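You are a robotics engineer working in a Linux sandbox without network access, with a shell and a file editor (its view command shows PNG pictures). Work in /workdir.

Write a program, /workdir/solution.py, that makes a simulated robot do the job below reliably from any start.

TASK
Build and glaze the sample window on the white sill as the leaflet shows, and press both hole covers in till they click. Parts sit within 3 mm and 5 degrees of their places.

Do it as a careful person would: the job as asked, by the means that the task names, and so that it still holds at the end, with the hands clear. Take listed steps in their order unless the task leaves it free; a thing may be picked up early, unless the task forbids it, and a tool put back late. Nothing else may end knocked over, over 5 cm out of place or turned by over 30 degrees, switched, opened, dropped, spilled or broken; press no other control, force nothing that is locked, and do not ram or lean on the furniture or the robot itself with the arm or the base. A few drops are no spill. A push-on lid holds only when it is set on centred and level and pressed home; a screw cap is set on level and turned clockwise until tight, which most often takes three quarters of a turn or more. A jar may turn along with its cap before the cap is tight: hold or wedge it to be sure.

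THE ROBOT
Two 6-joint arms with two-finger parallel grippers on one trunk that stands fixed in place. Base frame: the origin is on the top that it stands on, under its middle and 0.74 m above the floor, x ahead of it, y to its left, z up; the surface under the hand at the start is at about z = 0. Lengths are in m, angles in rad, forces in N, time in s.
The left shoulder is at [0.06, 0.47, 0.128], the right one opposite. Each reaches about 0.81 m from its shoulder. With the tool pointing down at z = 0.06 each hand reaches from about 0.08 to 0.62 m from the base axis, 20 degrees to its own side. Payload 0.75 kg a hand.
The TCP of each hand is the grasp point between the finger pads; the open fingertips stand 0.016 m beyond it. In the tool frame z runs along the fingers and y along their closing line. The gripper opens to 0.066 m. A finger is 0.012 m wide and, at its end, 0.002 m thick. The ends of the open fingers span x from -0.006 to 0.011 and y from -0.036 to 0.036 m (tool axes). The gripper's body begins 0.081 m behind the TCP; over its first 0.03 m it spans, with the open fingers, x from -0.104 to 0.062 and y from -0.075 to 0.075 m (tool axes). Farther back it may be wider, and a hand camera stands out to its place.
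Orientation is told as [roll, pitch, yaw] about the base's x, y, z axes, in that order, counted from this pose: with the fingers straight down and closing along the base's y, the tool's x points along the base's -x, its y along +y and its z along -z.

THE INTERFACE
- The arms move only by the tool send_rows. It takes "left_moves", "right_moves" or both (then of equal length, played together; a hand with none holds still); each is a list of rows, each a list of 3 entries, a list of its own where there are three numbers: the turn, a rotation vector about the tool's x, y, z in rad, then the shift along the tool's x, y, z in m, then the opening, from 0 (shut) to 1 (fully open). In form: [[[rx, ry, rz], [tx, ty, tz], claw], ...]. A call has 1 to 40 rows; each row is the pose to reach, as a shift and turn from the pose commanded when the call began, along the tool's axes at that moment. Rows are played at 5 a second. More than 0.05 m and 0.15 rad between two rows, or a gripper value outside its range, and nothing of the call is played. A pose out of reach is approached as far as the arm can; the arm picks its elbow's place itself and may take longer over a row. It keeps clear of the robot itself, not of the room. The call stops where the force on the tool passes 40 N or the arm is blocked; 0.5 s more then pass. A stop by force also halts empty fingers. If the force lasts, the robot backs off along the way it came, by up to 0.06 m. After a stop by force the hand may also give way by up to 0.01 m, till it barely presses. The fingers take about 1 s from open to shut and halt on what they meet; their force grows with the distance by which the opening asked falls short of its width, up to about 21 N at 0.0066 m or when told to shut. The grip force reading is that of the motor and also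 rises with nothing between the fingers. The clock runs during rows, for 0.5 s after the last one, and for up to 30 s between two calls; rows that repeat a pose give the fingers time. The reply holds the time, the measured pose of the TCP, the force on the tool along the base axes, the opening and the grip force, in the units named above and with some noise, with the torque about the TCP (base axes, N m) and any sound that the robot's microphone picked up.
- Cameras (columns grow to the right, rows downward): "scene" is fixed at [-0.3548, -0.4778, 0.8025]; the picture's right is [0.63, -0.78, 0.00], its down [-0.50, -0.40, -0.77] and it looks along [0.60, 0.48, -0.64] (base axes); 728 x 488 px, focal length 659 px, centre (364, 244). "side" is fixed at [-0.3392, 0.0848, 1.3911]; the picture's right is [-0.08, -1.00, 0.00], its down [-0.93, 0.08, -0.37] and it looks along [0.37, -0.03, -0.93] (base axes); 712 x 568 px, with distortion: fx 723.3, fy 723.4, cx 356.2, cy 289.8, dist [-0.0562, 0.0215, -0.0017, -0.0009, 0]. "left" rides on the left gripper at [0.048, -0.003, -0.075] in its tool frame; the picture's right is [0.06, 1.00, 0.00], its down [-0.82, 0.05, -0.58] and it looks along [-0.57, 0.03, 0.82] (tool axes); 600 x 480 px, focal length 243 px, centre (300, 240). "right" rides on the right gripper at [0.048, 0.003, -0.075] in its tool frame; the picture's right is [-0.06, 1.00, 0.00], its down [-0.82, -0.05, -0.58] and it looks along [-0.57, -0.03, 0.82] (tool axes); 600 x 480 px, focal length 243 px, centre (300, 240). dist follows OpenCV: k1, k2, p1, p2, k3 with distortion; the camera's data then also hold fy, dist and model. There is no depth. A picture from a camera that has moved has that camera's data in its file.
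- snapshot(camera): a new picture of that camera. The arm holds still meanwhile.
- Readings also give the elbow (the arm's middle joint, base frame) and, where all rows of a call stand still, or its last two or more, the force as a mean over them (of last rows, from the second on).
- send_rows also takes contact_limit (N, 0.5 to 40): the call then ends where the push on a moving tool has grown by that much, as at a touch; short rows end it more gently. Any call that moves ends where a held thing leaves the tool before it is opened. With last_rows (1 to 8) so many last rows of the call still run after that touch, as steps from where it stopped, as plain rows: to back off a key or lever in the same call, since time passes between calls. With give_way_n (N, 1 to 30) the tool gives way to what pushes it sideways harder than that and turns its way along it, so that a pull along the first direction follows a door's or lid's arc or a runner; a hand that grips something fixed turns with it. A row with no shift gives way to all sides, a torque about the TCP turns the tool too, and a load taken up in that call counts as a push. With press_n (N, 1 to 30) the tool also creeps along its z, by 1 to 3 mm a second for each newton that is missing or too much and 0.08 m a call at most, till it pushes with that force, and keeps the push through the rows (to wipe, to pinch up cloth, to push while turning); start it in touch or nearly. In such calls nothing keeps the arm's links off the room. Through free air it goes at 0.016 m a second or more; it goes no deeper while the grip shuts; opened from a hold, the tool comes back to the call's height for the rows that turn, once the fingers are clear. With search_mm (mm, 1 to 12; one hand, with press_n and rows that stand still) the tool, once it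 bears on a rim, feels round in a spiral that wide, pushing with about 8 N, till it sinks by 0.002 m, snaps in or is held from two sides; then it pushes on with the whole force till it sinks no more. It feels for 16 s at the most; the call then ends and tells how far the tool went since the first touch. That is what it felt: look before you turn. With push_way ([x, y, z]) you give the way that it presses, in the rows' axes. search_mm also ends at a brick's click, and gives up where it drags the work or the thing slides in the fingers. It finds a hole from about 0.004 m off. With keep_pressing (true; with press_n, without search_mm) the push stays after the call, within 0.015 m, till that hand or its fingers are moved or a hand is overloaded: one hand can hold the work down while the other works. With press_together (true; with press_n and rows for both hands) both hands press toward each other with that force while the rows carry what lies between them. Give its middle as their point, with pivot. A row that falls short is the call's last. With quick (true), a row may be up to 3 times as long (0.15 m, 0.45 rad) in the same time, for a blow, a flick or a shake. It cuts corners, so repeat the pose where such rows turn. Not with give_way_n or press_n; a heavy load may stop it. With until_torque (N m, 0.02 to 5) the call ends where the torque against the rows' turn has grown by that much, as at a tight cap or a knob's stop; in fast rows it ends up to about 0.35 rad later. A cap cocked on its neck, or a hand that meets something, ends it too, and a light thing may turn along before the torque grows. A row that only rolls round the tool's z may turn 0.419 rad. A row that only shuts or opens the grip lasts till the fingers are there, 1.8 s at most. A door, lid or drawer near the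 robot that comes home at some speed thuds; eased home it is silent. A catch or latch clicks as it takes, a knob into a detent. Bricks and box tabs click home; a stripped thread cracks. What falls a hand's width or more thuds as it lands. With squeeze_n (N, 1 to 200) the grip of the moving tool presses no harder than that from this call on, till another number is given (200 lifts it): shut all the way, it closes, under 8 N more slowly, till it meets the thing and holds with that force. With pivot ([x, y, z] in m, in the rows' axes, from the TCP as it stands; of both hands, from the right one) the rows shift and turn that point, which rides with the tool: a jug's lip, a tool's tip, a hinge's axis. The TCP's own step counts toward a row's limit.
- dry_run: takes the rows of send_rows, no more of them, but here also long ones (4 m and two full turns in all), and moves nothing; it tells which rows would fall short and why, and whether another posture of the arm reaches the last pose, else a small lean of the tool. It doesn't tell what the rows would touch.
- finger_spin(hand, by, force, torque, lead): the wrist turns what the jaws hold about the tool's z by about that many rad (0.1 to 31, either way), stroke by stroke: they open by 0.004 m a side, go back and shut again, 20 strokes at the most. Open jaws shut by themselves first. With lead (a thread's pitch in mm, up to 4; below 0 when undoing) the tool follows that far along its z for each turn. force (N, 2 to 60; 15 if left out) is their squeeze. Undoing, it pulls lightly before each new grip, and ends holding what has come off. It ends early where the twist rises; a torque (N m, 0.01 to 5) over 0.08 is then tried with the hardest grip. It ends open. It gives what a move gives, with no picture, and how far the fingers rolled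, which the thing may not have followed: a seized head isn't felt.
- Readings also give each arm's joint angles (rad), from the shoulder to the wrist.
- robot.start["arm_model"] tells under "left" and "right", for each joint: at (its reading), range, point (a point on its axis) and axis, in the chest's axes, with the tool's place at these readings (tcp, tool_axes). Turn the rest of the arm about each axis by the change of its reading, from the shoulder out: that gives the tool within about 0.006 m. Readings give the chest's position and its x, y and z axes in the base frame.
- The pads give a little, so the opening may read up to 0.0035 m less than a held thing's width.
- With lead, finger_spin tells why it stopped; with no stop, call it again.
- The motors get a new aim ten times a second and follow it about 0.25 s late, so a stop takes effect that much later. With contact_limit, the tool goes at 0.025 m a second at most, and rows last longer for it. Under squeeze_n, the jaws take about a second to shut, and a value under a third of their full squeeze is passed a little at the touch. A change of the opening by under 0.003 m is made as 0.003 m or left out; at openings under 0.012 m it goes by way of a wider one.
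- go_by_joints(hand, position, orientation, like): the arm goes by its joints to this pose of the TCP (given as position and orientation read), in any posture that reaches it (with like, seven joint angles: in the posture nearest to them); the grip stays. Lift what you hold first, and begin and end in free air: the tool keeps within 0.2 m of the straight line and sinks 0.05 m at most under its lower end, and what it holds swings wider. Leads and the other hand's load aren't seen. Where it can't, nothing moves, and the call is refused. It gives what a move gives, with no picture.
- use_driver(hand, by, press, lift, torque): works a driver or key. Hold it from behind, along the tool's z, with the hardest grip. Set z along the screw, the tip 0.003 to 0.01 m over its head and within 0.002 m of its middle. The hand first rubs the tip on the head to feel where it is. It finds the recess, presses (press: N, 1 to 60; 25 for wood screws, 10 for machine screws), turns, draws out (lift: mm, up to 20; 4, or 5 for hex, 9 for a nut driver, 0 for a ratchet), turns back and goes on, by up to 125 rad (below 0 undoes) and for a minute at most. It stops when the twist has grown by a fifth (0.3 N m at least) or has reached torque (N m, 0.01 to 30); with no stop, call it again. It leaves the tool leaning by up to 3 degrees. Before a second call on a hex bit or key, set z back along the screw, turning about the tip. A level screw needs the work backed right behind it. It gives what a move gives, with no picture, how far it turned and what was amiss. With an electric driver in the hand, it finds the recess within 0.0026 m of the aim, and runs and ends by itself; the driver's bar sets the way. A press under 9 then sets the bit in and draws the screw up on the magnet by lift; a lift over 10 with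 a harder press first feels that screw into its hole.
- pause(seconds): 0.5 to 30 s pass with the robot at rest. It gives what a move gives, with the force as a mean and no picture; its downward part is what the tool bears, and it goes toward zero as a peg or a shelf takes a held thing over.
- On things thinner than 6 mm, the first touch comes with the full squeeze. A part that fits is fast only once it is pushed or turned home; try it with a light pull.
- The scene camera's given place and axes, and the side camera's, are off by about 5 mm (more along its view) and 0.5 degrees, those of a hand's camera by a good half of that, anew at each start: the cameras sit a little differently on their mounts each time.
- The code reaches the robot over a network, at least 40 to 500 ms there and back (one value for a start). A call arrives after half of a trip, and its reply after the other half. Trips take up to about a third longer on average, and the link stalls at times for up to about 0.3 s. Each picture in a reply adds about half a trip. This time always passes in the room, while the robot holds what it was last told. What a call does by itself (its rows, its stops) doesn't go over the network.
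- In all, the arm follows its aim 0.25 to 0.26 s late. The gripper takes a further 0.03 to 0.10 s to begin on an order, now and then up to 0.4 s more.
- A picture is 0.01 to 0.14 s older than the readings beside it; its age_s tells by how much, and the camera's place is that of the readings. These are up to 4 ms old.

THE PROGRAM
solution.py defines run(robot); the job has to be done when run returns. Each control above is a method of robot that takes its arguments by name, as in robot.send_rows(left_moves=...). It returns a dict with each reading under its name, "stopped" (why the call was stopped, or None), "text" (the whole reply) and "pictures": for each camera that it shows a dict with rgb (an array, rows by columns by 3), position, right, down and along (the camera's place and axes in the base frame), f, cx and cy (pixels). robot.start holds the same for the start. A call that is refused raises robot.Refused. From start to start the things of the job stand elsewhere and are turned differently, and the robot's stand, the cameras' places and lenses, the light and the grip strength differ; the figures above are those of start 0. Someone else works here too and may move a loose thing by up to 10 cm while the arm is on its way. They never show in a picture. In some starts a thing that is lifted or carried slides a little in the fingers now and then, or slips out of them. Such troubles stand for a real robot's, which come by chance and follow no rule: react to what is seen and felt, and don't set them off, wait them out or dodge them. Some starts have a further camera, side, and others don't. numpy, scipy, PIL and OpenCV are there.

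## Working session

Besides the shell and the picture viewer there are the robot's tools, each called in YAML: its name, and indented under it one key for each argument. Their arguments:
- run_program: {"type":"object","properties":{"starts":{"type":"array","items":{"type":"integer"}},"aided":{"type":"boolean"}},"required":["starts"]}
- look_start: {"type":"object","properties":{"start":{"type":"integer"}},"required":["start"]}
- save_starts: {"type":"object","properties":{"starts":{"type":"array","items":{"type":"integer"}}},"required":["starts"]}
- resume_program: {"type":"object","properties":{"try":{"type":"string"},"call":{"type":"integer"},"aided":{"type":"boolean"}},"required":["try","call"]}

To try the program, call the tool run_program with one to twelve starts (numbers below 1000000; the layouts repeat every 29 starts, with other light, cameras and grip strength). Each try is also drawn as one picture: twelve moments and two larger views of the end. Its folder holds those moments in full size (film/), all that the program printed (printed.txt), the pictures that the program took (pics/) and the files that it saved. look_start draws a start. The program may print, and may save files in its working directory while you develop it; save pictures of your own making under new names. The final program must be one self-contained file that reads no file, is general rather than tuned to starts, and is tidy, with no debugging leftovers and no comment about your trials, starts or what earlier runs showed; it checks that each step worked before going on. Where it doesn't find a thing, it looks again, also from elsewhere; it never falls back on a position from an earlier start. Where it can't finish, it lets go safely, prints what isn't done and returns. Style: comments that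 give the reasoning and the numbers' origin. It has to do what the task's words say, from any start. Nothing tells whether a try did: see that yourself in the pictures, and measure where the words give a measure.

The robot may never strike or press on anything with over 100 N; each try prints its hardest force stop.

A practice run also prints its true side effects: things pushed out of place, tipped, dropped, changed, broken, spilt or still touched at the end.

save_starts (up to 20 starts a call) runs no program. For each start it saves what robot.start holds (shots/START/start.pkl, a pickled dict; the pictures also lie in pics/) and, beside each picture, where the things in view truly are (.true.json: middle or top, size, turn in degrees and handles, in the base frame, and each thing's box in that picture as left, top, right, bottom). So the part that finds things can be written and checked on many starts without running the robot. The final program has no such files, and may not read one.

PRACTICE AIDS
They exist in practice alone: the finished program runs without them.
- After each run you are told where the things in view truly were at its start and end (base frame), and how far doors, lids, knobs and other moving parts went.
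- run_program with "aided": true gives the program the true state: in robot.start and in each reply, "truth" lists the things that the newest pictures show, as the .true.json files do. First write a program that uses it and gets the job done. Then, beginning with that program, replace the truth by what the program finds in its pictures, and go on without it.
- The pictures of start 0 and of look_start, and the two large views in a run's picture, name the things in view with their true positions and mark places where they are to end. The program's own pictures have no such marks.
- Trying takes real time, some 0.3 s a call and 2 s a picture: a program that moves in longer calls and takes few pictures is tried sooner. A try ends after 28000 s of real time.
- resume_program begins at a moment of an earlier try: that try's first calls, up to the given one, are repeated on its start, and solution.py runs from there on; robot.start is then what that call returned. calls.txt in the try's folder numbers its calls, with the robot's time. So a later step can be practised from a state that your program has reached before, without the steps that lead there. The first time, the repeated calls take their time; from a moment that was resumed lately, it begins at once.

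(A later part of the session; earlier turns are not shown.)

```bash
cd /workdir && cat src/65_find.py src/70_survey.py
```

```text
# ---------------------------------------------------------------------------
# Finding loose parts in several pictures at once
# ---------------------------------------------------------------------------

def grounded(shape, pose):
    """The pose raised or lowered till the shape stands on the table."""
    outline = np.vstack(shape.bodies) if shape.bodies else shape.corners
    return shift(z=-apply(pose, outline)[:, 2].min()) @ pose


def resting(shape, axis=0, angle=0):
    """The shape tipped by angle (degrees) and set on the table, its middle over the origin."""
    return grounded(shape, turn(axis, angle * DEG) @ shift(*-shape.middle))


# How each part can come to rest, upright first. A cover on its side leans on its stem.
RESTS = {shape: [resting(shape)] + [resting(shape, *tip) for tip in tips] for shape, tips in {
    SPIGOT: [(0, 90), (1, 90)],
    BLOCK: [(0, 90), (1, 90), (0, 180)],
    STILE: [(0, 90), (0, -90), (1, 90), (1, -90), (0, 180)],
    MULLION: [(0, 90), (1, 90), (0, 180)],
    RAIL: [(0, 90), (0, 180)],
    COVER: [(0, 180), (0, 90), (0, 57)],
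    GREEN_PANE: [], BLUE_PANE: [], RACK: [], TRAY: []}.items()}
QUARTERS = {SPIGOT: 2, BLOCK: 2, MULLION: 2, RAIL: 1, COVER: 1, RACK: 2, TRAY: 1}   # upright turns that differ
CLEAR_FIT, FAINT_FIT = 0.56, 0.42   # a true fit finds 0.55 to 0.9 of its edges, a false one about 0.35
FOOT_RADIUS = 0.115


def resting_fit(shape, pose, sights, slack, reaches, blockers):
    """Fit a part that rests on something level: it may shift by slack, and turn about the upright."""
    frame = shift(*apply(pose, shape.middle))
    return fit_edges(shape, pose, sights, frame, [slack, slack, MM, 0.005, 0.005, 0.1], reaches, blockers)


def turned_fit(shape, pose, sights, blockers):
    """The best fit of the part's quarter turns, which its colours can't tell apart. If none is
    clear, places round about and the turns between are tried too."""
    def best(at, turns, steps):
        middle = shift(*apply(at, shape.middle))
        starts = [flat_pose(0, 0, yaw_of(at)) @ shift(*step) @ flat_pose(0, 0, -yaw_of(at))
                  @ middle @ turn(2, angle) @ inverse(middle) @ at for angle in turns for step in steps]
        return max((resting_fit(shape, start, sights, 4 * MM, (7, 5, 3, 2, 2), blockers) for start in starts),
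                   key=lambda fit: fit.gain)

    quarters = np.arange(QUARTERS.get(shape, 4) if pose[2, 2] > 0.9 else 4) * np.pi / 2
    around = max(0.005, 0.12 * norm(shape.high - shape.middle)) * np.vstack([np.eye(2), -np.eye(2)])
    fit = best(pose, quarters, [(0, 0)])
    if 0.15 < fit.support < 0.65:
        fit = max(fit, best(pose, np.r_[quarters - 0.5, quarters + 0.5], [(0, 0)]), best(pose, quarters, around),
                  key=lambda f: f.gain)
    for _ in range(3 if fit.support > 0.25 else 0):
        moved = best(fit.pose, [0], around)
        if moved.gain < fit.gain + 0.03 * fit.found:
            break
        fit = moved
    return fit


class Finder:
    """Colours tell where a part may be; its edges then tell whether it is, and how it is turned."""

    def __init__(self, room, views):
        self.room, self.views = room, views
        self.backs = [inverse(view.pose) for view in views]
        self.unexplained = [view.free.astype(np.uint8) for view in views]
        for shape, pose in room.blockers():
            self.explain(shape, pose)
        # Whatever rests on the table hides it, 8 mm up, from every side.
        xs, ys = np.arange(-0.12, 0.72, 0.005), np.arange(-0.72, 0.72, 0.005)
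        cells = np.stack(grid(xs, ys, [0.008]), 1)
        table = self.score(cells[:, None], TABLE).reshape(len(xs), len(ys))
        # The outermost lines of cells that show mostly something else lie beyond the table's edges.
        lines = [table.sum(axis) >= 0 for axis in (1, 0)]
        lines = [line & (np.abs(table).sum(axis) > 3) for line, axis in zip(lines, (1, 0))]
        inside = np.outer(*[(np.cumsum(line) > 1) & (np.cumsum(line[::-1])[::-1] > 1) for line in lines])
        self.cells = cells[(inside & (table < -0.15)).ravel(), :2]

    def explain(self, shape, pose):
        """Take a known thing's pixels out of the search."""
        for bounds in shape.bulk:
            points = apply(pose, box_skin(bounds, 0.04))
            for view, back, mask in zip(self.views, self.backs, self.unexplained):
                seen = apply(back, points)
                if seen[:, 2].max() > 0.02:
                    outline = cv2.convexHull(view.project(seen[seen[:, 2] > 0.02]).round().astype(np.int32))
                    cv2.fillConvexPoly(mask, outline, 0)
                    cv2.polylines(mask, [outline], True, 0, 3)

    def score(self, marks, colours):
        """For sets of marks (sets x marks x 3): from 1 if many pictures show them in their colours,
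        over 0 if none shows them, to -1. Beyond 0.6 m a part is too few pixels to tell."""
        votes, voters = 0.0, 0.7
        for view, back, mask in zip(self.views, self.backs, self.unexplained):
            points = apply(back, marks.reshape(-1, 3)).reshape(marks.shape)
            rows, columns, seen = view.pixels(points)
            seen = seen * mask[rows, columns] * (points[..., 2] < 0.6)
            votes = votes + (seen * (view.classes[colours, rows, columns] / 127.5 - 1)).mean(-1)
            voters = voters + seen.mean(-1)
        return votes / voters

    def candidates(self, shape, rest, count):
        """Up to count (x, y, yaw) whose colours fit, the best first and apart from one another."""
        marks = apply(rest, shape.marks)
        radius = norm(marks[:, :2]).max()
        taken = self.room.obstacles()
        cells = self.cells[cKDTree(taken[taken[:, 2] < 0.03, :2]).query(self.cells)[0] > 0.009]
        for arm in self.room.arms:
            cells = cells[norm(cells - arm.shoulder[:2]) > FOOT_RADIUS]
        if radius > 0.04:
            cells = cells[(np.round(cells / 0.005) % 2 == 0).all(1)]

        def score(tries):
            return self.score(apply(flat_pose(*tries.T), marks), shape.colours)

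        yaws = np.linspace(0, np.pi, int(np.clip(radius / 0.005, 2, 30)), endpoint=False)
        tries = np.c_[np.repeat(cells, len(yaws), 0), np.tile(yaws, len(cells))]
        scores = np.concatenate([score(part) for part in np.array_split(tries, len(tries) // 1000 + 1)])
        for _ in range(4 * count):
            if count == 0 or not (scores > -0.1).any():
                return
            best = tries[scores.argmax()]
            scores[norm(tries[:, :2] - best[:2]) < np.clip(radius, 0.018, 0.04)] = -1
            # Parts found since the first scoring may have explained this candidate away.
            best, merit = climb(score, best, [0.003, 0.003, yaws[1] / 2], rounds=4, count=60)
            if merit > 0.1:
                count -= 1
                yield best

    def sights(self, point):
        """The nearest few pictures that show point clear of known things."""
        sights = []
        for view, back, mask in zip(self.views, self.backs, self.unexplained):
            seen = apply(back, point + 0.008 * np.vstack([np.eye(3), -np.eye(3)]))
            rows, columns, shown = view.pixels(seen)
            share = (shown * (1 + mask[rows, columns])).mean() / 2
            if share > 0.45:
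                sights.append((norm(seen[0]) / share, view))
        return [(view, view.pose) for _, view in sorted(sights, key=lambda sight: sight[0])[:4]]

    def find(self, things, upright=True):
        """Give these things, which look alike, their poses as far as the pictures show them.
        A clear fit of an upright part is taken at once; others only if no better one turns up."""
        shapes = list(dict.fromkeys(thing.shape for thing in things))
        kinds = [(shapes, 0)] + [([s], rest) for s in shapes for rest in range(1, len(RESTS[s])) if not upright]
        taken, faint = [], []

        def gain(thing, fits):
            return fits[thing.shape].gain if thing.shape in fits else -1e3

        def accept(fits):
            shape = max(fits, key=lambda s: fits[s].gain)
            if len(taken) == len(things) or fits[shape].merit < FAINT_FIT:
                return
            if self.room.is_free(shape, fits[shape].pose):
                taken.append(fits)
                self.explain(shape, fits[shape].pose)
                # From one side the mullion looks like a stile, so the best share-out decides.
                order = max(itertools.permutations(things), key=lambda order: sum(map(gain, order, taken)))
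                for thing, own in itertools.zip_longest(order, taken):
                    thing.pose = own[thing.shape].pose if own and thing.shape in own else None

        for alike, rest in kinds:
            for place in self.candidates(alike[0], RESTS[alike[0]][rest], 2 * len(things) + 4 * upright):
                sights = self.sights(apply(flat_pose(*place) @ RESTS[alike[0]][rest], alike[0].middle))
                fits = {shape: turned_fit(shape, flat_pose(*place) @ RESTS[shape][rest], sights, self.room.blockers())
                        for shape in alike}
                if upright and max(fit.merit for fit in fits.values()) > CLEAR_FIT:
                    accept(fits)
                else:
                    faint.append(fits)
                if len(taken) == len(things):
                    return
        for fits in sorted(faint, key=lambda some: -max(fit.gain for fit in some.values())):
            accept(fits)

    def tumbled_fits(self, shape, near, colour):
        """Fits of a part that lies on or against something known, at any height and any way round."""
        marks, blockers = shape.marks[shape.colours != TABLE] - shape.middle, self.room.blockers()
        radius, thickness = norm(shape.high - shape.middle), (shape.high - shape.low).min()
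        step, star = thickness / 3, np.vstack([np.eye(3), -np.eye(3)])
        around = np.arange(-0.21, 0.21, step)
        cells = np.stack(grid(around + near[0], around + near[1], np.arange(0.008, 0.2, step)), 1)
        cells = cells[cKDTree(self.room.obstacles()).query(cells, distance_upper_bound=radius + step)[0] < 1]
        for other, pose in blockers:
            cells = cells[box_distance(apply(inverse(pose), cells)[:, None], other.bulk) > -2 * MM]
        # The part's colour within its thickness, but not beyond its length as a shadow would have it.
        blobs = (self.score(cells[:, None] + 0.3 * thickness * star, colour)
                 - 0.5 * self.score(cells[:, None] + 1.3 * radius * star, colour))
        cells, turns = cells[np.argsort(-blobs)[:120]], Rotation.random(300, random_state=0).as_rotvec()
        tries = np.c_[np.repeat(cells, len(turns), 0), np.tile(turns, (len(cells), 1))]

        def score(some):
            return self.score(apply(from_twist(some), marks), colour)

        scores = np.concatenate([score(some) for some in np.array_split(tries, 36)])
        for _ in range(200 if len(tries) else 0):
            first = tries[scores.argmax()]
            scores[(norm(tries[:, :3] - first[:3]) < thickness) & (tries[:, 3] == first[3])] = -1
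            best, merit = climb(score, first, [step / 2] * 3 + [0.1] * 3, rounds=3, count=60)
            if merit > 0.1:
                yield fit_edges(shape, from_twist(best) @ shift(*-shape.middle), self.sights(best[:3]),
                                shift(*best[:3]), [4 * MM] * 3 + [0.2] * 3, (9, 7, 5, 3, 2, 2), blockers)

    def find_fallen(self, thing):
        """Give a lost part its pose, if it fits clearly better off the table's level than it did on it."""
        shape, flat, least = thing.shape, thing.pose, 0
        if flat is not None:
            fit = resting_fit(shape, flat, self.sights(thing.middle()), MM, (3, 2), self.room.blockers(thing))
            if fit.merit > 0.7:
                return
            least = 1.2 * fit.gain
        # A dark or blue part shows against the white and the wooden things, so their pixels count again.
        thing.pose, self.unexplained = None, [view.free.astype(np.uint8) for view in self.views]
        for other, pose in self.room.blockers():
            if shape in (STILE, MULLION, RAIL) or other in (STAND, SPIGOT, BLOCK, COVER, BLUE_PANE):
                self.explain(other, pose)
        fits = self.tumbled_fits(shape, thing.last_seen, {SPIGOT: BLACK, RAIL: PLAIN}.get(shape, shape.colours[0]))
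        fit, gain = best_of(fits, lambda some: some.gain)
        thing.pose = fit.pose if gain > least and fit.merit > CLEAR_FIT else flat

    def find_panes(self, panes, rack):
        """A pane stands in one of the rack's slots. The green one hardly shows against the table,
        so the colours only tell which slot holds the blue one."""
        slots = rack.pose @ shift(np.array([-1, 1]) * RACK_SLOT_X * MM, 0, RACK_FLOOR * MM) @ turn(2, np.pi / 2)
        blue = self.score(apply(slots, BLUE_PANE.marks), BLUE).argmax()
        for pane in panes:
            slot = slots[blue if pane.shape is BLUE_PANE else 1 - blue]
            sights = self.sights(apply(slot, [0, 0, 0.08]))
            fit = best_fit(fit_edges(pane.shape, slot @ shift(along * MM), sights, slot,
                                     [6 * MM, 2 * MM, MM, 0.02, 0.005, 0.02], (5, 4, 3, 2, 2), [(RACK, rack.pose)])
                           for along in (0, -8, 8, -16, 16))
            if fit.merit > 0.38:
                pane.pose = fit.pose
        for pane in panes:
            if pane.pose is not None:
                self.explain(pane.shape, pane.pose)


# ---------------------------------------------------------------------------
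# Finding the things
# ---------------------------------------------------------------------------

class Survey:
    """Calibrates the arms and finds everything on the table."""

    def __init__(self, room):
        self.room = room
        self.views = []
        self.jig, self.leaflet = Thing(JIG, fixed=True), Thing(LEAFLET, fixed=True)
        self.rack, self.tray = Thing(RACK, fixed=True), Thing(TRAY, fixed=True)
        self.parts = [Thing(place.shape) for place in window()]
        room.things += [self.jig, self.leaflet, self.rack, self.tray] + self.parts
        self.calibration = None

    def first_look(self):
        """The sill and the leaflet, roughly, from where the cameras are at the start."""
        room = self.room
        pictures = room.link.readings['pictures']
        hands = [View(pictures[arm.side], arm) for arm in room.arms]
        views = hands + [View(pictures[name]) for name in ('scene', 'side') if name in pictures]
        self.jig.pose, _ = flat_search(views, JIG, np.arange(0.16, 0.46, 0.008), np.arange(-0.25, 0.25, 0.012),
                                       np.arange(-3, 4) * 0.1, [0.005, 0.008, 0.05])
        self.calibration = Calibration(room.arms, self.jig)
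        for view in hands:
            self.calibration.see_fingers(view)
        self.find_leaflet(views)

    def find_leaflet(self, views):
        self.leaflet.pose, _ = flat_search(views, LEAFLET, np.arange(0.33, 0.65, 0.01), np.arange(-0.3, 0.3, 0.02),
                                           np.arange(-4, 5) * 0.08, [0.008, 0.015, 0.05])

    def refit_leaflet(self):
        """White parts in front of the leaflet make it seem nearer than it is; its outline doesn't."""
        first = self.leaflet.pose
        self.find_leaflet(self.views)
        sights = [(view, view.pose) for view in self.views]
        starts = [self.leaflet.pose, first] + [self.leaflet.pose @ shift(x) for x in np.arange(0.02, 0.11, 0.02)]
        fit = best_fit((fit_edges(LEAFLET, start, sights, start, [0.01, 0.01, MM, 0.003, 0.003, 0.05],
                                  (12, 9, 6, 4, 3, 2)) for start in starts), 0.65)
        if fit.merit > FAINT_FIT:
            self.leaflet.pose = fit.pose

    def calibrate(self, arm):
        side = np.sign(arm.shoulder[1])
        # Along the sill toward the arm, distance, yaw and pitch: the joints' offsets can only
        # be told apart from postures that differ in all of them.
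        for along, distance, yaw, pitch in ((0.10, 0.25, 0, 0), (0.14, 0.22, -90, 20), (0.02, 0.2, -75, -20),
                                            (0.12, 0.2, 20, -25), (0.17, 0.19, 90, 0), (0.08, 0.21, 150, 15)):
            target = apply(self.jig.pose, [0, side * along, SILL_TOP * MM])
            for further in (0, 0.03, 0.06):
                view = self.room.look_at(arm, target, distance + further, TRAVEL_FLOOR, yaw=side * yaw * DEG,
                                         pitch=pitch * DEG, but=[self.jig])
                if view:
                    self.views.append(view)
                    self.calibration.see_fingers(view)
                    self.calibration.see_sill(view)
                    break

    def sweep(self, arm, turned=0, distance=0.34):
        """Pictures from high up that cover the arm's half of the table from two directions."""
        side = np.sign(arm.shoulder[1])
        views = [self.room.look_at(arm, [x, side * y, 0], distance, TRAVEL_FLOOR, yaw=side * (yaw + turned) * DEG,
                                   but=self.room.things)
                 for x, y, yaw in ((0.1, 0.1, 120), (0.05, 0.28, 0), (0.22, 0.27, 0), (0.42, 0.15, -20),
                                   (0.52, 0.38, 0), (0.32, 0.46, -30), (0.38, 0.36, -90))]
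        return list(filter(None, views))

    def look_round(self, arm, point, turned):
        """Pictures from three sides of what lies under point, and of the table there."""
        below = self.room.obstacles()
        top = below[(norm(below[:, :2] - point[:2]) < 0.03) & (below[:, 2] < point[2] + 0.01), 2].max(initial=0)
        views = [self.room.look_at(arm, [*point[:2], z], 0.27 - z / 2, TRAVEL_FLOOR, yaw=(yaw + turned) * DEG,
                                   but=self.room.things)
                 for z in ([top, 0] if top > 0.08 else [0]) for yaw in (-120, 0, 120)]
        return list(filter(None, views))

    def missing(self, *shapes):
        return [part for part in self.parts if part.pose is None and (not shapes or part.shape in shapes)]

    def search(self, views, upright=True):
        """Look for the missing parts in these pictures, the large ones first: a small part's
        colours also fit inside a large one."""
        finder = Finder(self.room, views)
        if self.rack.pose is None:
            finder.find([self.rack])
        if self.missing(*PANES) and self.rack.pose is not None:
            finder.find_panes(self.missing(*PANES), self.rack)
        if self.tray.pose is None:
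            finder.find([self.tray])
        for shapes in ([RAIL], [STILE, MULLION], [BLOCK], [SPIGOT], [COVER]):
            if self.missing(*shapes):
                finder.find(self.missing(*shapes), upright)

    def run(self):
        self.first_look()
        for arm in self.room.arms:
            self.room.park(self.room.other(arm))
            self.calibrate(arm)
            self.views += self.sweep(arm)
        self.refit_leaflet()
        self.search(self.views)
        self.views = []

    def find_missing(self):
        """Look again for what was not found, was moved or has fallen: round where it was last
        seen, then there with the other hand, then over the whole table from new directions."""
        room, views = self.room, []
        for effort in range(4):
            if not self.missing():
                return
            lost = [part for part in self.missing() if part.last_seen is not None]
            if effort < 2 and lost:
                arm = sorted(room.arms, key=lambda a: norm((a.shoulder - lost[0].last_seen)[:2]))[effort]
                room.park(room.other(arm))
                views += self.look_round(arm, lost[0].last_seen, 60 * effort)
            elif effort >= 2:
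                for arm in room.arms:
                    room.park(room.other(arm))
                    views += self.sweep(arm, turned=(90, -60)[effort - 2], distance=0.3)
            if views:
                self.search(views, upright=not lost)
                for part in lost:
                    if part.shape not in PANES:
                        Finder(room, views).find_fallen(part)
        if self.missing():
            raise Hopeless(f'the {self.missing()[0].shape.name} is nowhere to be seen')
```

```bash
cd /workdir && cat src/10_geom.py src/20_shapes.py
```

```text
import functools
import itertools
import re
import types

import cv2
import numpy as np
from scipy.spatial import cKDTree
from scipy.spatial.transform import Rotation

MM = 1e-3
DEG = np.pi / 180


class Trouble(Exception):
    """A step did not work out; the text says what was seen or felt."""


class Hopeless(Exception):
    """There is no point in trying again."""


# ---------------------------------------------------------------------------
# Rigid poses: 4 x 4 matrices, singly or in stacks
# ---------------------------------------------------------------------------

def turn(axis, angle):
    """Rotation about x (0), y (1) or z (2)."""
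    angle = np.asarray(angle, float)
    m = np.tile(np.eye(4), angle.shape + (1, 1))
    i, j = (axis + 1) % 3, (axis + 2) % 3
    m[..., i, i] = m[..., j, j] = np.cos(angle)
    m[..., j, i] = np.sin(angle)
    m[..., i, j] = -np.sin(angle)
    return m


def shift(x=0.0, y=0.0, z=0.0):
    offset = np.stack(np.broadcast_arrays(x, y, z), -1)
    m = np.tile(np.eye(4), offset.shape[:-1] + (1, 1))
    m[..., :3, 3] = offset
    return m


def flat_pose(x, y, yaw):
    """A pose on the table."""
    return shift(x, y) @ turn(2, yaw)


def inverse(m):
    out = np.zeros_like(m)
    out[..., :3, :3] = np.swapaxes(m[..., :3, :3], -1, -2)
    out[..., :3, 3:] = -out[..., :3, :3] @ m[..., :3, 3:]
    out[..., 3, 3] = 1
    return out


def apply(m, points):
    """Points (n x 3) under one pose, or under each pose of a stack."""
    points = np.asarray(points, float)
    if points.ndim == 1:
        return m[..., :3, :3] @ points + m[..., :3, 3]
    return points @ np.swapaxes(m[..., :3, :3], -1, -2) + m[..., None, :3, 3]


def from_twist(v):
    """The pose for [shift, rotation vector]."""
    v = np.asarray(v, float)
    m = shift(v[..., 0], v[..., 1], v[..., 2])
    m[..., :3, :3] = Rotation.from_rotvec(v[..., 3:]).as_matrix()
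    return m


def to_twist(m):
    return np.concatenate([m[..., :3, 3], Rotation.from_matrix(m[..., :3, :3]).as_rotvec()], -1)


def yaw_of(m):
    return np.arctan2(m[..., 1, 0], m[..., 0, 0])


def norm(v):
    return np.linalg.norm(v, axis=-1)


def grid(*axes):
    """All combinations of the given values, one flat array for each axis."""
    return [a.ravel() for a in np.meshgrid(*axes, indexing='ij')]


def best_of(options, score, enough=np.inf):
    """The best option and its score; the options are worked out only till one is good enough."""
    best, most = None, -np.inf
    for option in options:
        value = score(option)
        if value > most:
            best, most = option, value
        if most >= enough:
            break
    return best, most


TOOL_DOWN = np.diag([-1.0, 1.0, -1.0, 1.0])     # the tool's axes at zero roll, pitch and yaw


# ---------------------------------------------------------------------------
# Kinematics. Lengths are those of robot.start["arm_model"]; the six joints are
# base, shoulder, elbow, forearm roll, wrist pitch and tool roll.
# ---------------------------------------------------------------------------

UPPER_ARM = (0.06, 0.0, 0.3)
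FOREARM = 0.3
HAND_LENGTH = 0.1997        # wrist centre to TCP
# The model's joint ranges less a margin for the offsets that calibration finds. The elbow
# also stays 0.25 rad short of straight and the wrist 0.25 rad off its singular line, and the
# shoulder does not lean so far back that the arm folds onto its own foot.
JOINT_LOW = np.array([-2.9, -0.9, 0.45, -2.0, 0.25, -2.93])
JOINT_HIGH = np.array([2.9, 1.17, 2.85, 2.0, 2.12, 2.93])


def arm_frames(shoulder, q):
    """The frames at the elbow and at the wrist centre, and the tool's pose."""
    q = np.asarray(q, float)
    elbow = shift(*shoulder) @ turn(2, q[..., 0]) @ turn(1, q[..., 1]) @ shift(*UPPER_ARM)
    wrist = elbow @ turn(1, q[..., 2]) @ shift(z=FOREARM)
    hand = wrist @ turn(2, q[..., 3]) @ turn(1, q[..., 4]) @ turn(2, q[..., 5])
    return elbow, wrist, hand @ shift(z=HAND_LENGTH)


def forward(shoulder, q):
    return arm_frames(shoulder, q)[2]


def solve_joints(shoulder, tool):
    """Elbow-up joint angles for tool poses; NaN where the wrist is out of reach."""
    wrist = tool[..., :3, 3] - tool[..., :3, 2] * HAND_LENGTH - shoulder
    upper, crank = norm(UPPER_ARM), np.arctan2(UPPER_ARM[0], UPPER_ARM[2])
    cosine = ((wrist ** 2).sum(-1) - upper ** 2 - FOREARM ** 2) / (2 * upper * FOREARM)
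    bend = np.arccos(np.where(np.abs(cosine) <= 1, cosine, np.nan))
    base = np.arctan2(wrist[..., 1], wrist[..., 0])
    lean = (np.arctan2(norm(wrist[..., :2]), wrist[..., 2]) - crank
            - np.arctan2(FOREARM * np.sin(bend), upper + FOREARM * np.cos(bend)))
    m = turn(1, -(lean + bend + crank)) @ turn(2, -base) @ tool
    return np.stack([base, lean, bend + crank, np.arctan2(m[..., 1, 2], m[..., 0, 2]),
                     np.arccos(np.clip(m[..., 2, 2], -1, 1)),
                     np.arctan2(m[..., 2, 1], -m[..., 2, 0])], -1)


def in_range(q):
    return ((q >= JOINT_LOW) & (q <= JOINT_HIGH)).all(-1)


# ---------------------------------------------------------------------------
# Shapes. All sizes are in mm and were measured by fitting these models to
# close pictures from the hand cameras. A shape stands on its own z = 0.
# ---------------------------------------------------------------------------

TABLE, RED, WOOD, BLUE, WHITE, GREY, BLACK, PLAIN, NOT_TABLE = range(9)      # colour classes


def ring(points):
    return [(points[i], points[(i + 1) % len(points)]) for i in range(len(points))]


def rectangle(x0, x1, y0, y1, z):
    return ring([(x0, y0, z), (x1, y0, z), (x1, y1, z), (x0, y1, z)])


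def uprights(x0, x1, y0, y1, z0, z1):
    return [((x, y, z0), (x, y, z1)) for x in (x0, x1) for y in (y0, y1)]


def circle(x, y, z, radius, corners=20):
    return [(x + radius * np.cos(a), y + radius * np.sin(a), z)
            for a in np.arange(corners) * 2 * np.pi / corners]


def box(x0, x1, y0, y1, z0, z1):
    return [sorted((x0, x1)), sorted((y0, y1)), sorted((z0, z1))]


def box_edges(x0, x1, y0, y1, z0, z1):
    return (rectangle(x0, x1, y0, y1, z0) + rectangle(x0, x1, y0, y1, z1)
            + uprights(x0, x1, y0, y1, z0, z1))


def patch(colour, xs, ys, zs):
    """Points that should show in the given colour."""
    return [(x, y, z, colour) for x, y, z in itertools.product(xs, ys, zs)]


class Shape:
    """edges: what the fine fit looks for; solids: boxes that hide edges; marks: coloured
    points for the coarse search; bulk: boxes that the hands keep off; bodies: corner sets of
    round pieces, whose outline depends on the view."""

    def __init__(self, name, edges, solids, marks, bulk=None, bodies=(), spacing=0.009):
        self.name = name
        self.edges = np.array(edges, float).reshape(-1, 2, 3) * MM
        self.solids = np.array(solids, float).reshape(-1, 3, 2) * MM
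        self.marks = np.array([m[:3] for m in marks], float) * MM
        self.colours = np.array([m[3] for m in marks], int)
        self.bodies = [np.array(b, float) * MM for b in bodies]
        if bulk is None:
            self.bulk = np.stack([self.solids[..., 0].min(0), self.solids[..., 1].max(0)], -1)[None]
        else:
            self.bulk = np.array(bulk, float) * MM
        self.low, self.high = self.bulk[..., 0].min(0), self.bulk[..., 1].max(0)
        self.middle = (self.low + self.high) / 2
        self.corners = np.array(list(itertools.product(*zip(self.low, self.high))))
        self.skin = np.vstack([box_skin(b, spacing) for b in self.bulk])


def box_skin(bounds, spacing):
    """Points on the faces of a box, close enough that no finger passes between them."""
    axes = [np.linspace(a, b, int(np.ceil((b - a) / spacing)) + 1) for a, b in bounds]
    points = np.stack(grid(*axes), -1)
    return points[((points == bounds[:, 0]) | (points == bounds[:, 1])).any(1)]


# The sill's frame: x across it, y along it. Heights count from the table.
BOARD_TOP, SILL_TOP = 12.0, 40.2
SOCKET_Y, RECESS_Y = 178.2, (-126.1, -52.05, 52.05, 126.1)
SOCKET_DEPTH, RECESS_DEPTH = 20.0, 5.0


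def make_jig():
    """The white sill, clamped on its wooden board."""
    top, rail_top, clamp_top = SILL_TOP, SILL_TOP + 7.9, BOARD_TOP + 11.6
    edges = (rectangle(-45, 45, -215, 215, BOARD_TOP) + rectangle(-18, 18, -190, 190, BOARD_TOP)
             + uprights(-18, 18, -190, 190, BOARD_TOP, top))
    bulk = [box(-45, 45, -215, 215, 0, BOARD_TOP), box(-18, 18, -190, 190, BOARD_TOP, top)]
    solids = list(bulk)
    marks = (patch(WHITE, (-14, 0, 14), (-155, -95, -83, -25, 25, 83, 95, 155), [top])
             + patch(WOOD, (-40, -27, 27, 40), (-195, -90, -30, 30, 90, 195), [BOARD_TOP])
             + patch(WOOD, (-20, 0, 20), (-209, -200, 200, 209), [BOARD_TOP])
             + patch(TABLE, (-52, 52), range(-200, 201, 50), [0])
             + patch(TABLE, (-30, -10, 10, 30), (-223, 223), [0]))
    for y in (-SOCKET_Y, 0, SOCKET_Y):
        edges += rectangle(-14.2, 14.2, y - 8.2, y + 8.2, top)
    for y in RECESS_Y:
        edges += rectangle(-11.5, 11.5, y - 13.4, y + 13.4, top)
    for end in (-1, 1):
        edges.append(((-18, end * 190, top), (18, end * 190, top)))
        near, far = end * 22.65, end * 155.4
        for side in (-1, 1):
            outer, inner = side * 18, side * 14.65
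            rail = (outer, inner, near, far)
            clamp = (outer, side * 37.9, end * 115.9, end * 164.9, BOARD_TOP, clamp_top)
            edges += rectangle(*rail, rail_top) + uprights(*rail, top, rail_top) + box_edges(*clamp)
            edges += [((inner, near, top), (inner, far, top)), ((outer, 0, top), (outer, near, top)),
                      ((outer, far, top), (outer, end * 190, top))]
            solids += [box(*rail, top - 1, rail_top), box(*clamp)]
            bulk += [box(*rail, top, rail_top), box(*clamp)]
        marks += patch(RED, (-34, -28, -22), end * np.linspace(120, 161, 5), [clamp_top])
    return Shape('sill', edges, solids, marks, bulk)


def make_spigot():
    """16 x 28 x 46, with both ends chamfered."""
    edges = box_edges(-8, 8, -14, 14, 3.3, 42.7)
    for z, shoulder in ((0, 3.3), (46, 42.7)):
        edges += rectangle(-6, 6, -12, 12, z)
        edges += [((8 * i, 14 * j, shoulder), (6 * i, 12 * j, z)) for i in (-1, 1) for j in (-1, 1)]
    solids = [box(-8, 8, -14, 14, 3.3, 42.7), box(-6, 6, -12, 12, 0, 46)]
    return Shape('spigot', edges, solids, patch(GREY, (-5.5, 5.5), (-11, 0, 11), (4, 17, 30, 43)))


def make_block():
    """A setting block: 26 along its groove (x), 22 wide, 18 high."""
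    half = [(11, 2), (11, 18), (6.9, 18), (3.75, 11.6), (3.75, 7.7)]
    profile = half + [(-y, z) for y, z in reversed(half)]
    edges = [((-13, y, z), (13, y, z)) for y, z in profile]
    for x in (-13, 13):
        edges += ring([(x, y, z) for y, z in profile])
    solids = [box(-13, 13, -11, 11, 2, 7.7), box(-11, 11, -9, 9, 0, 3)]
    for side in (-1, 1):
        solids += [box(-13, 13, side * 11, side * 6.9, 2, 18), box(-13, 13, side * 11, side * 3.75, 2, 11.6)]
    return Shape('setting block', edges, solids, patch(BLUE, (-11, 0, 11), (-9, 9), (3, 9, 16)))


POST_HEIGHT = 104.0


def make_post(name, grooves):
    """A tube, 23.8 x 36 outside, with a glazing groove toward each side of x in grooves."""
    h, wall, lip = POST_HEIGHT, 11.9, 20.6
    back = -lip if -1 in grooves else -wall
    edges = rectangle(-8.2, 8.2, -14.2, 14.2, h) + rectangle(-8.2, 8.2, -14.2, 14.2, 0)
    solids = []
    for side in (-1, 1):
        y = side * 18
        edges += ring([(back, y, 0), (lip, y, 0), (lip, y, h), (back, y, h)])
        solids += [box(side * 8.2, side * wall, -18, 18, 0, h), box(-wall, wall, side * 14.2, y, 0, h)]
        if side not in grooves:
            edges += [((side * wall, -18, z), (side * wall, 18, z)) for z in (0, h)]
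            continue
        inner, outer = side * wall, side * lip
        edges += [((inner, -6.9, h), (inner, 6.9, h)), ((inner, -3.8, 0), (inner, 3.8, 0))]
        for s in (-1, 1):
            face = [(s * 18, h), (s * 6.9, h), (s * 3.8, h - 6), (s * 3.8, 0), (s * 18, 0)]
            edges += ring([(outer, *p) for p in face])[:-1]
            edges += [((inner, *p), (outer, *p)) for p in face[1:4]]
            solids += [box(side * 8.2, outer, s * 6.9, s * 18, 0, h),
                       box(side * 8.2, outer, s * 3.8, s * 18, 0, h - 6)]
    marks = patch(PLAIN, (back + 3, lip - 3), (-15, 15), np.linspace(4, h - 3, 7))
    return Shape(name, edges, solids, marks)


PANE_HALF, PANE_HEIGHT = 75.4, 98.0


def make_pane(name):
    size = (-PANE_HALF, PANE_HALF, -2.75, 2.75, 0, PANE_HEIGHT)
    return Shape(name, box_edges(*size), [box(*size)], patch(BLUE, range(-70, 71, 20), [0], (40, 65, 93)))


RAIL_TOP, RAIL_SHOULDER, HOLE_X = 37.0, 15.0, 178.0


def make_rail():
    size = (-190, 190, -18, 18, RAIL_SHOULDER, RAIL_TOP)
    edges = rectangle(*size[:4], RAIL_TOP) + uprights(*size)
    solids = [box(*size)]
    for x in (-SOCKET_Y, 0, SOCKET_Y):
        peg = (x - 8, x + 8, -14, 14, 5, RAIL_SHOULDER)
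        edges += uprights(*peg) + rectangle(*peg[:5]) + rectangle(x - 5, x + 5, -11, 11, 0)
        solids += [box(*peg), box(x - 5, x + 5, -11, 11, 0, 5)]
    for end in (-1, 1):
        edges += ring(circle(end * HOLE_X, 0, RAIL_TOP, 6.35, 12))
        edges.append(((end * 190, -18, RAIL_SHOULDER), (end * 190, 18, RAIL_SHOULDER)))
        for side in (-18, 18):
            lip = [(0, RAIL_SHOULDER), (23, RAIL_SHOULDER), (23, 7), (155, 7), (155, RAIL_SHOULDER),
                   (190, RAIL_SHOULDER)]
            edges += ring([(end * x, side, z) for x, z in lip])[:-1]
            solids.append(box(end * 23, end * 155, side, side * 0.22, 7, RAIL_SHOULDER + 1))
    marks = (patch(WHITE, np.linspace(-160, 160, 9), (-14, 14), [RAIL_TOP])
             + patch(WHITE, (-186, 186), (-14, -10, 10, 14), [RAIL_TOP])
             + patch(TABLE, (-198, 198), (-12, 0, 12), [RAIL_TOP]))
    return Shape('head rail', edges, solids, marks)


COVER_STEM, COVER_TOP = 8.0, 16.0


def make_cover():
    head = circle(0, 0, COVER_TOP, 9.6) + circle(0, 0, 15, 10.5) + circle(0, 0, COVER_STEM, 10.5)
    stem = circle(0, 0, COVER_STEM, 6.1) + circle(0, 0, 3, 6.1) + circle(0, 0, 0, 5.3)
    return Shape('hole cover', [], [box(-7, 7, -7, 7, 9, 15)], patch(BLACK, (-6, 0, 6), (-6, 0, 6), (9, 15)),
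                 [box(-10.5, 10.5, -10.5, 10.5, 0, COVER_TOP)], [head, stem])


RACK_SLOT_X, RACK_FLOOR = 30.0, 6.0


def make_rack():
    """The wooden block whose two slots run along y."""
    size = (-50, 50, -60, 60, 0, 30)
    # The panes tint most of the wood, so the outline on the table has to tell where it is.
    marks = (patch(WOOD, (-44, 0, 44), (-45, 0, 45), [28]) + patch(NOT_TABLE, (-46, -12, 12, 46), (-56, 56), [2])
             + patch(NOT_TABLE, (-46, 46), (-20, 20), [2])
             + patch(TABLE, (-55, 55), (-50, 0, 50), [0]) + patch(TABLE, (-12, 0, 12), (-65, 65), [0]))
    return Shape('rack', box_edges(*size), [box(*size)], marks)


def make_tray():
    """The small wooden plate with two holes. It takes no part in the job, but is in the way."""
    size = (-16, 16, -50, 50, 0, 8)
    return Shape('tray', box_edges(*size), [box(*size)], patch(WOOD, (-12, 12), range(-45, 46, 18), [8]))


def make_leaflet():
    """A card, 420 wide and 265 high, that leans back by 30 degrees from its foot at x = 0."""
    lean = np.tan(30 * DEG)
    edges = ring([(0, -210, 2), (0, 210, 2), (265 * lean, 210, 265), (265 * lean, -210, 265)])
    marks = patch(TABLE, [-8], range(-200, 201, 40), [0])
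    for z in (6, 30, 60, 100, 150, 200, 255):
        marks += patch(WHITE, [z * lean], (-204, -70, 70, 204), [z]) + patch(TABLE, [z * lean], (-218, 218), [z])
    steps = [box(z * lean, 193, -210, 210, z, z + 13.25) for z in np.arange(20) * 13.25]
    return Shape('leaflet', edges, [box(160, 193, -210, 210, 0, 3)], marks, steps, spacing=0.03)


def make_stand():
    """The robot's own trunk and the feet of its arms, in the base frame."""
    bulk = [box(-55, 55, -40, 40, 0, 90), box(-40, 40, -55, 55, 0, 90)]
    bulk += [box(-0.3 * z - 45, -0.3 * z + 40, -40, 40, z, z + 70) for z in range(90, 500, 70)]
    for y in (-470, 470):
        bulk += [box(-140, 160, y - 45, y + 45, 0, 13), box(-10, 130, y - 75, y + 75, 0, 13),
                 box(15, 105, y - 100, y + 100, 0, 13), box(-130, 120, y - 30, y + 30, 0, 160),
                 box(-130, 105, y - 48, y + 48, 0, 160), box(30, 90, y - 60, y + 60, 0, 160)]
    return Shape('trunk', [], bulk, [], bulk, spacing=0.02)


JIG, SPIGOT, BLOCK, RAIL, COVER = make_jig(), make_spigot(), make_block(), make_rail(), make_cover()
STILE, MULLION = make_post('stile', [1]), make_post('mullion', [-1, 1])
PANES = GREEN_PANE, BLUE_PANE = make_pane('green pane'), make_pane('blue pane')
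RACK, TRAY, LEAFLET, STAND = make_rack(), make_tray(), make_leaflet(), make_stand()


def joined(parts):
    """One shape of several (shape, pose) that stand square to one another."""
    def moved(name):
        return np.vstack([np.sort(apply(pose, getattr(shape, name).transpose(0, 2, 1)), 1).transpose(0, 2, 1)
                          for shape, pose in parts]) / MM

    edges = np.vstack([apply(pose, shape.edges) for shape, pose in parts]) / MM
    return Shape('window', edges, moved('solids'), [], moved('bulk'))
```

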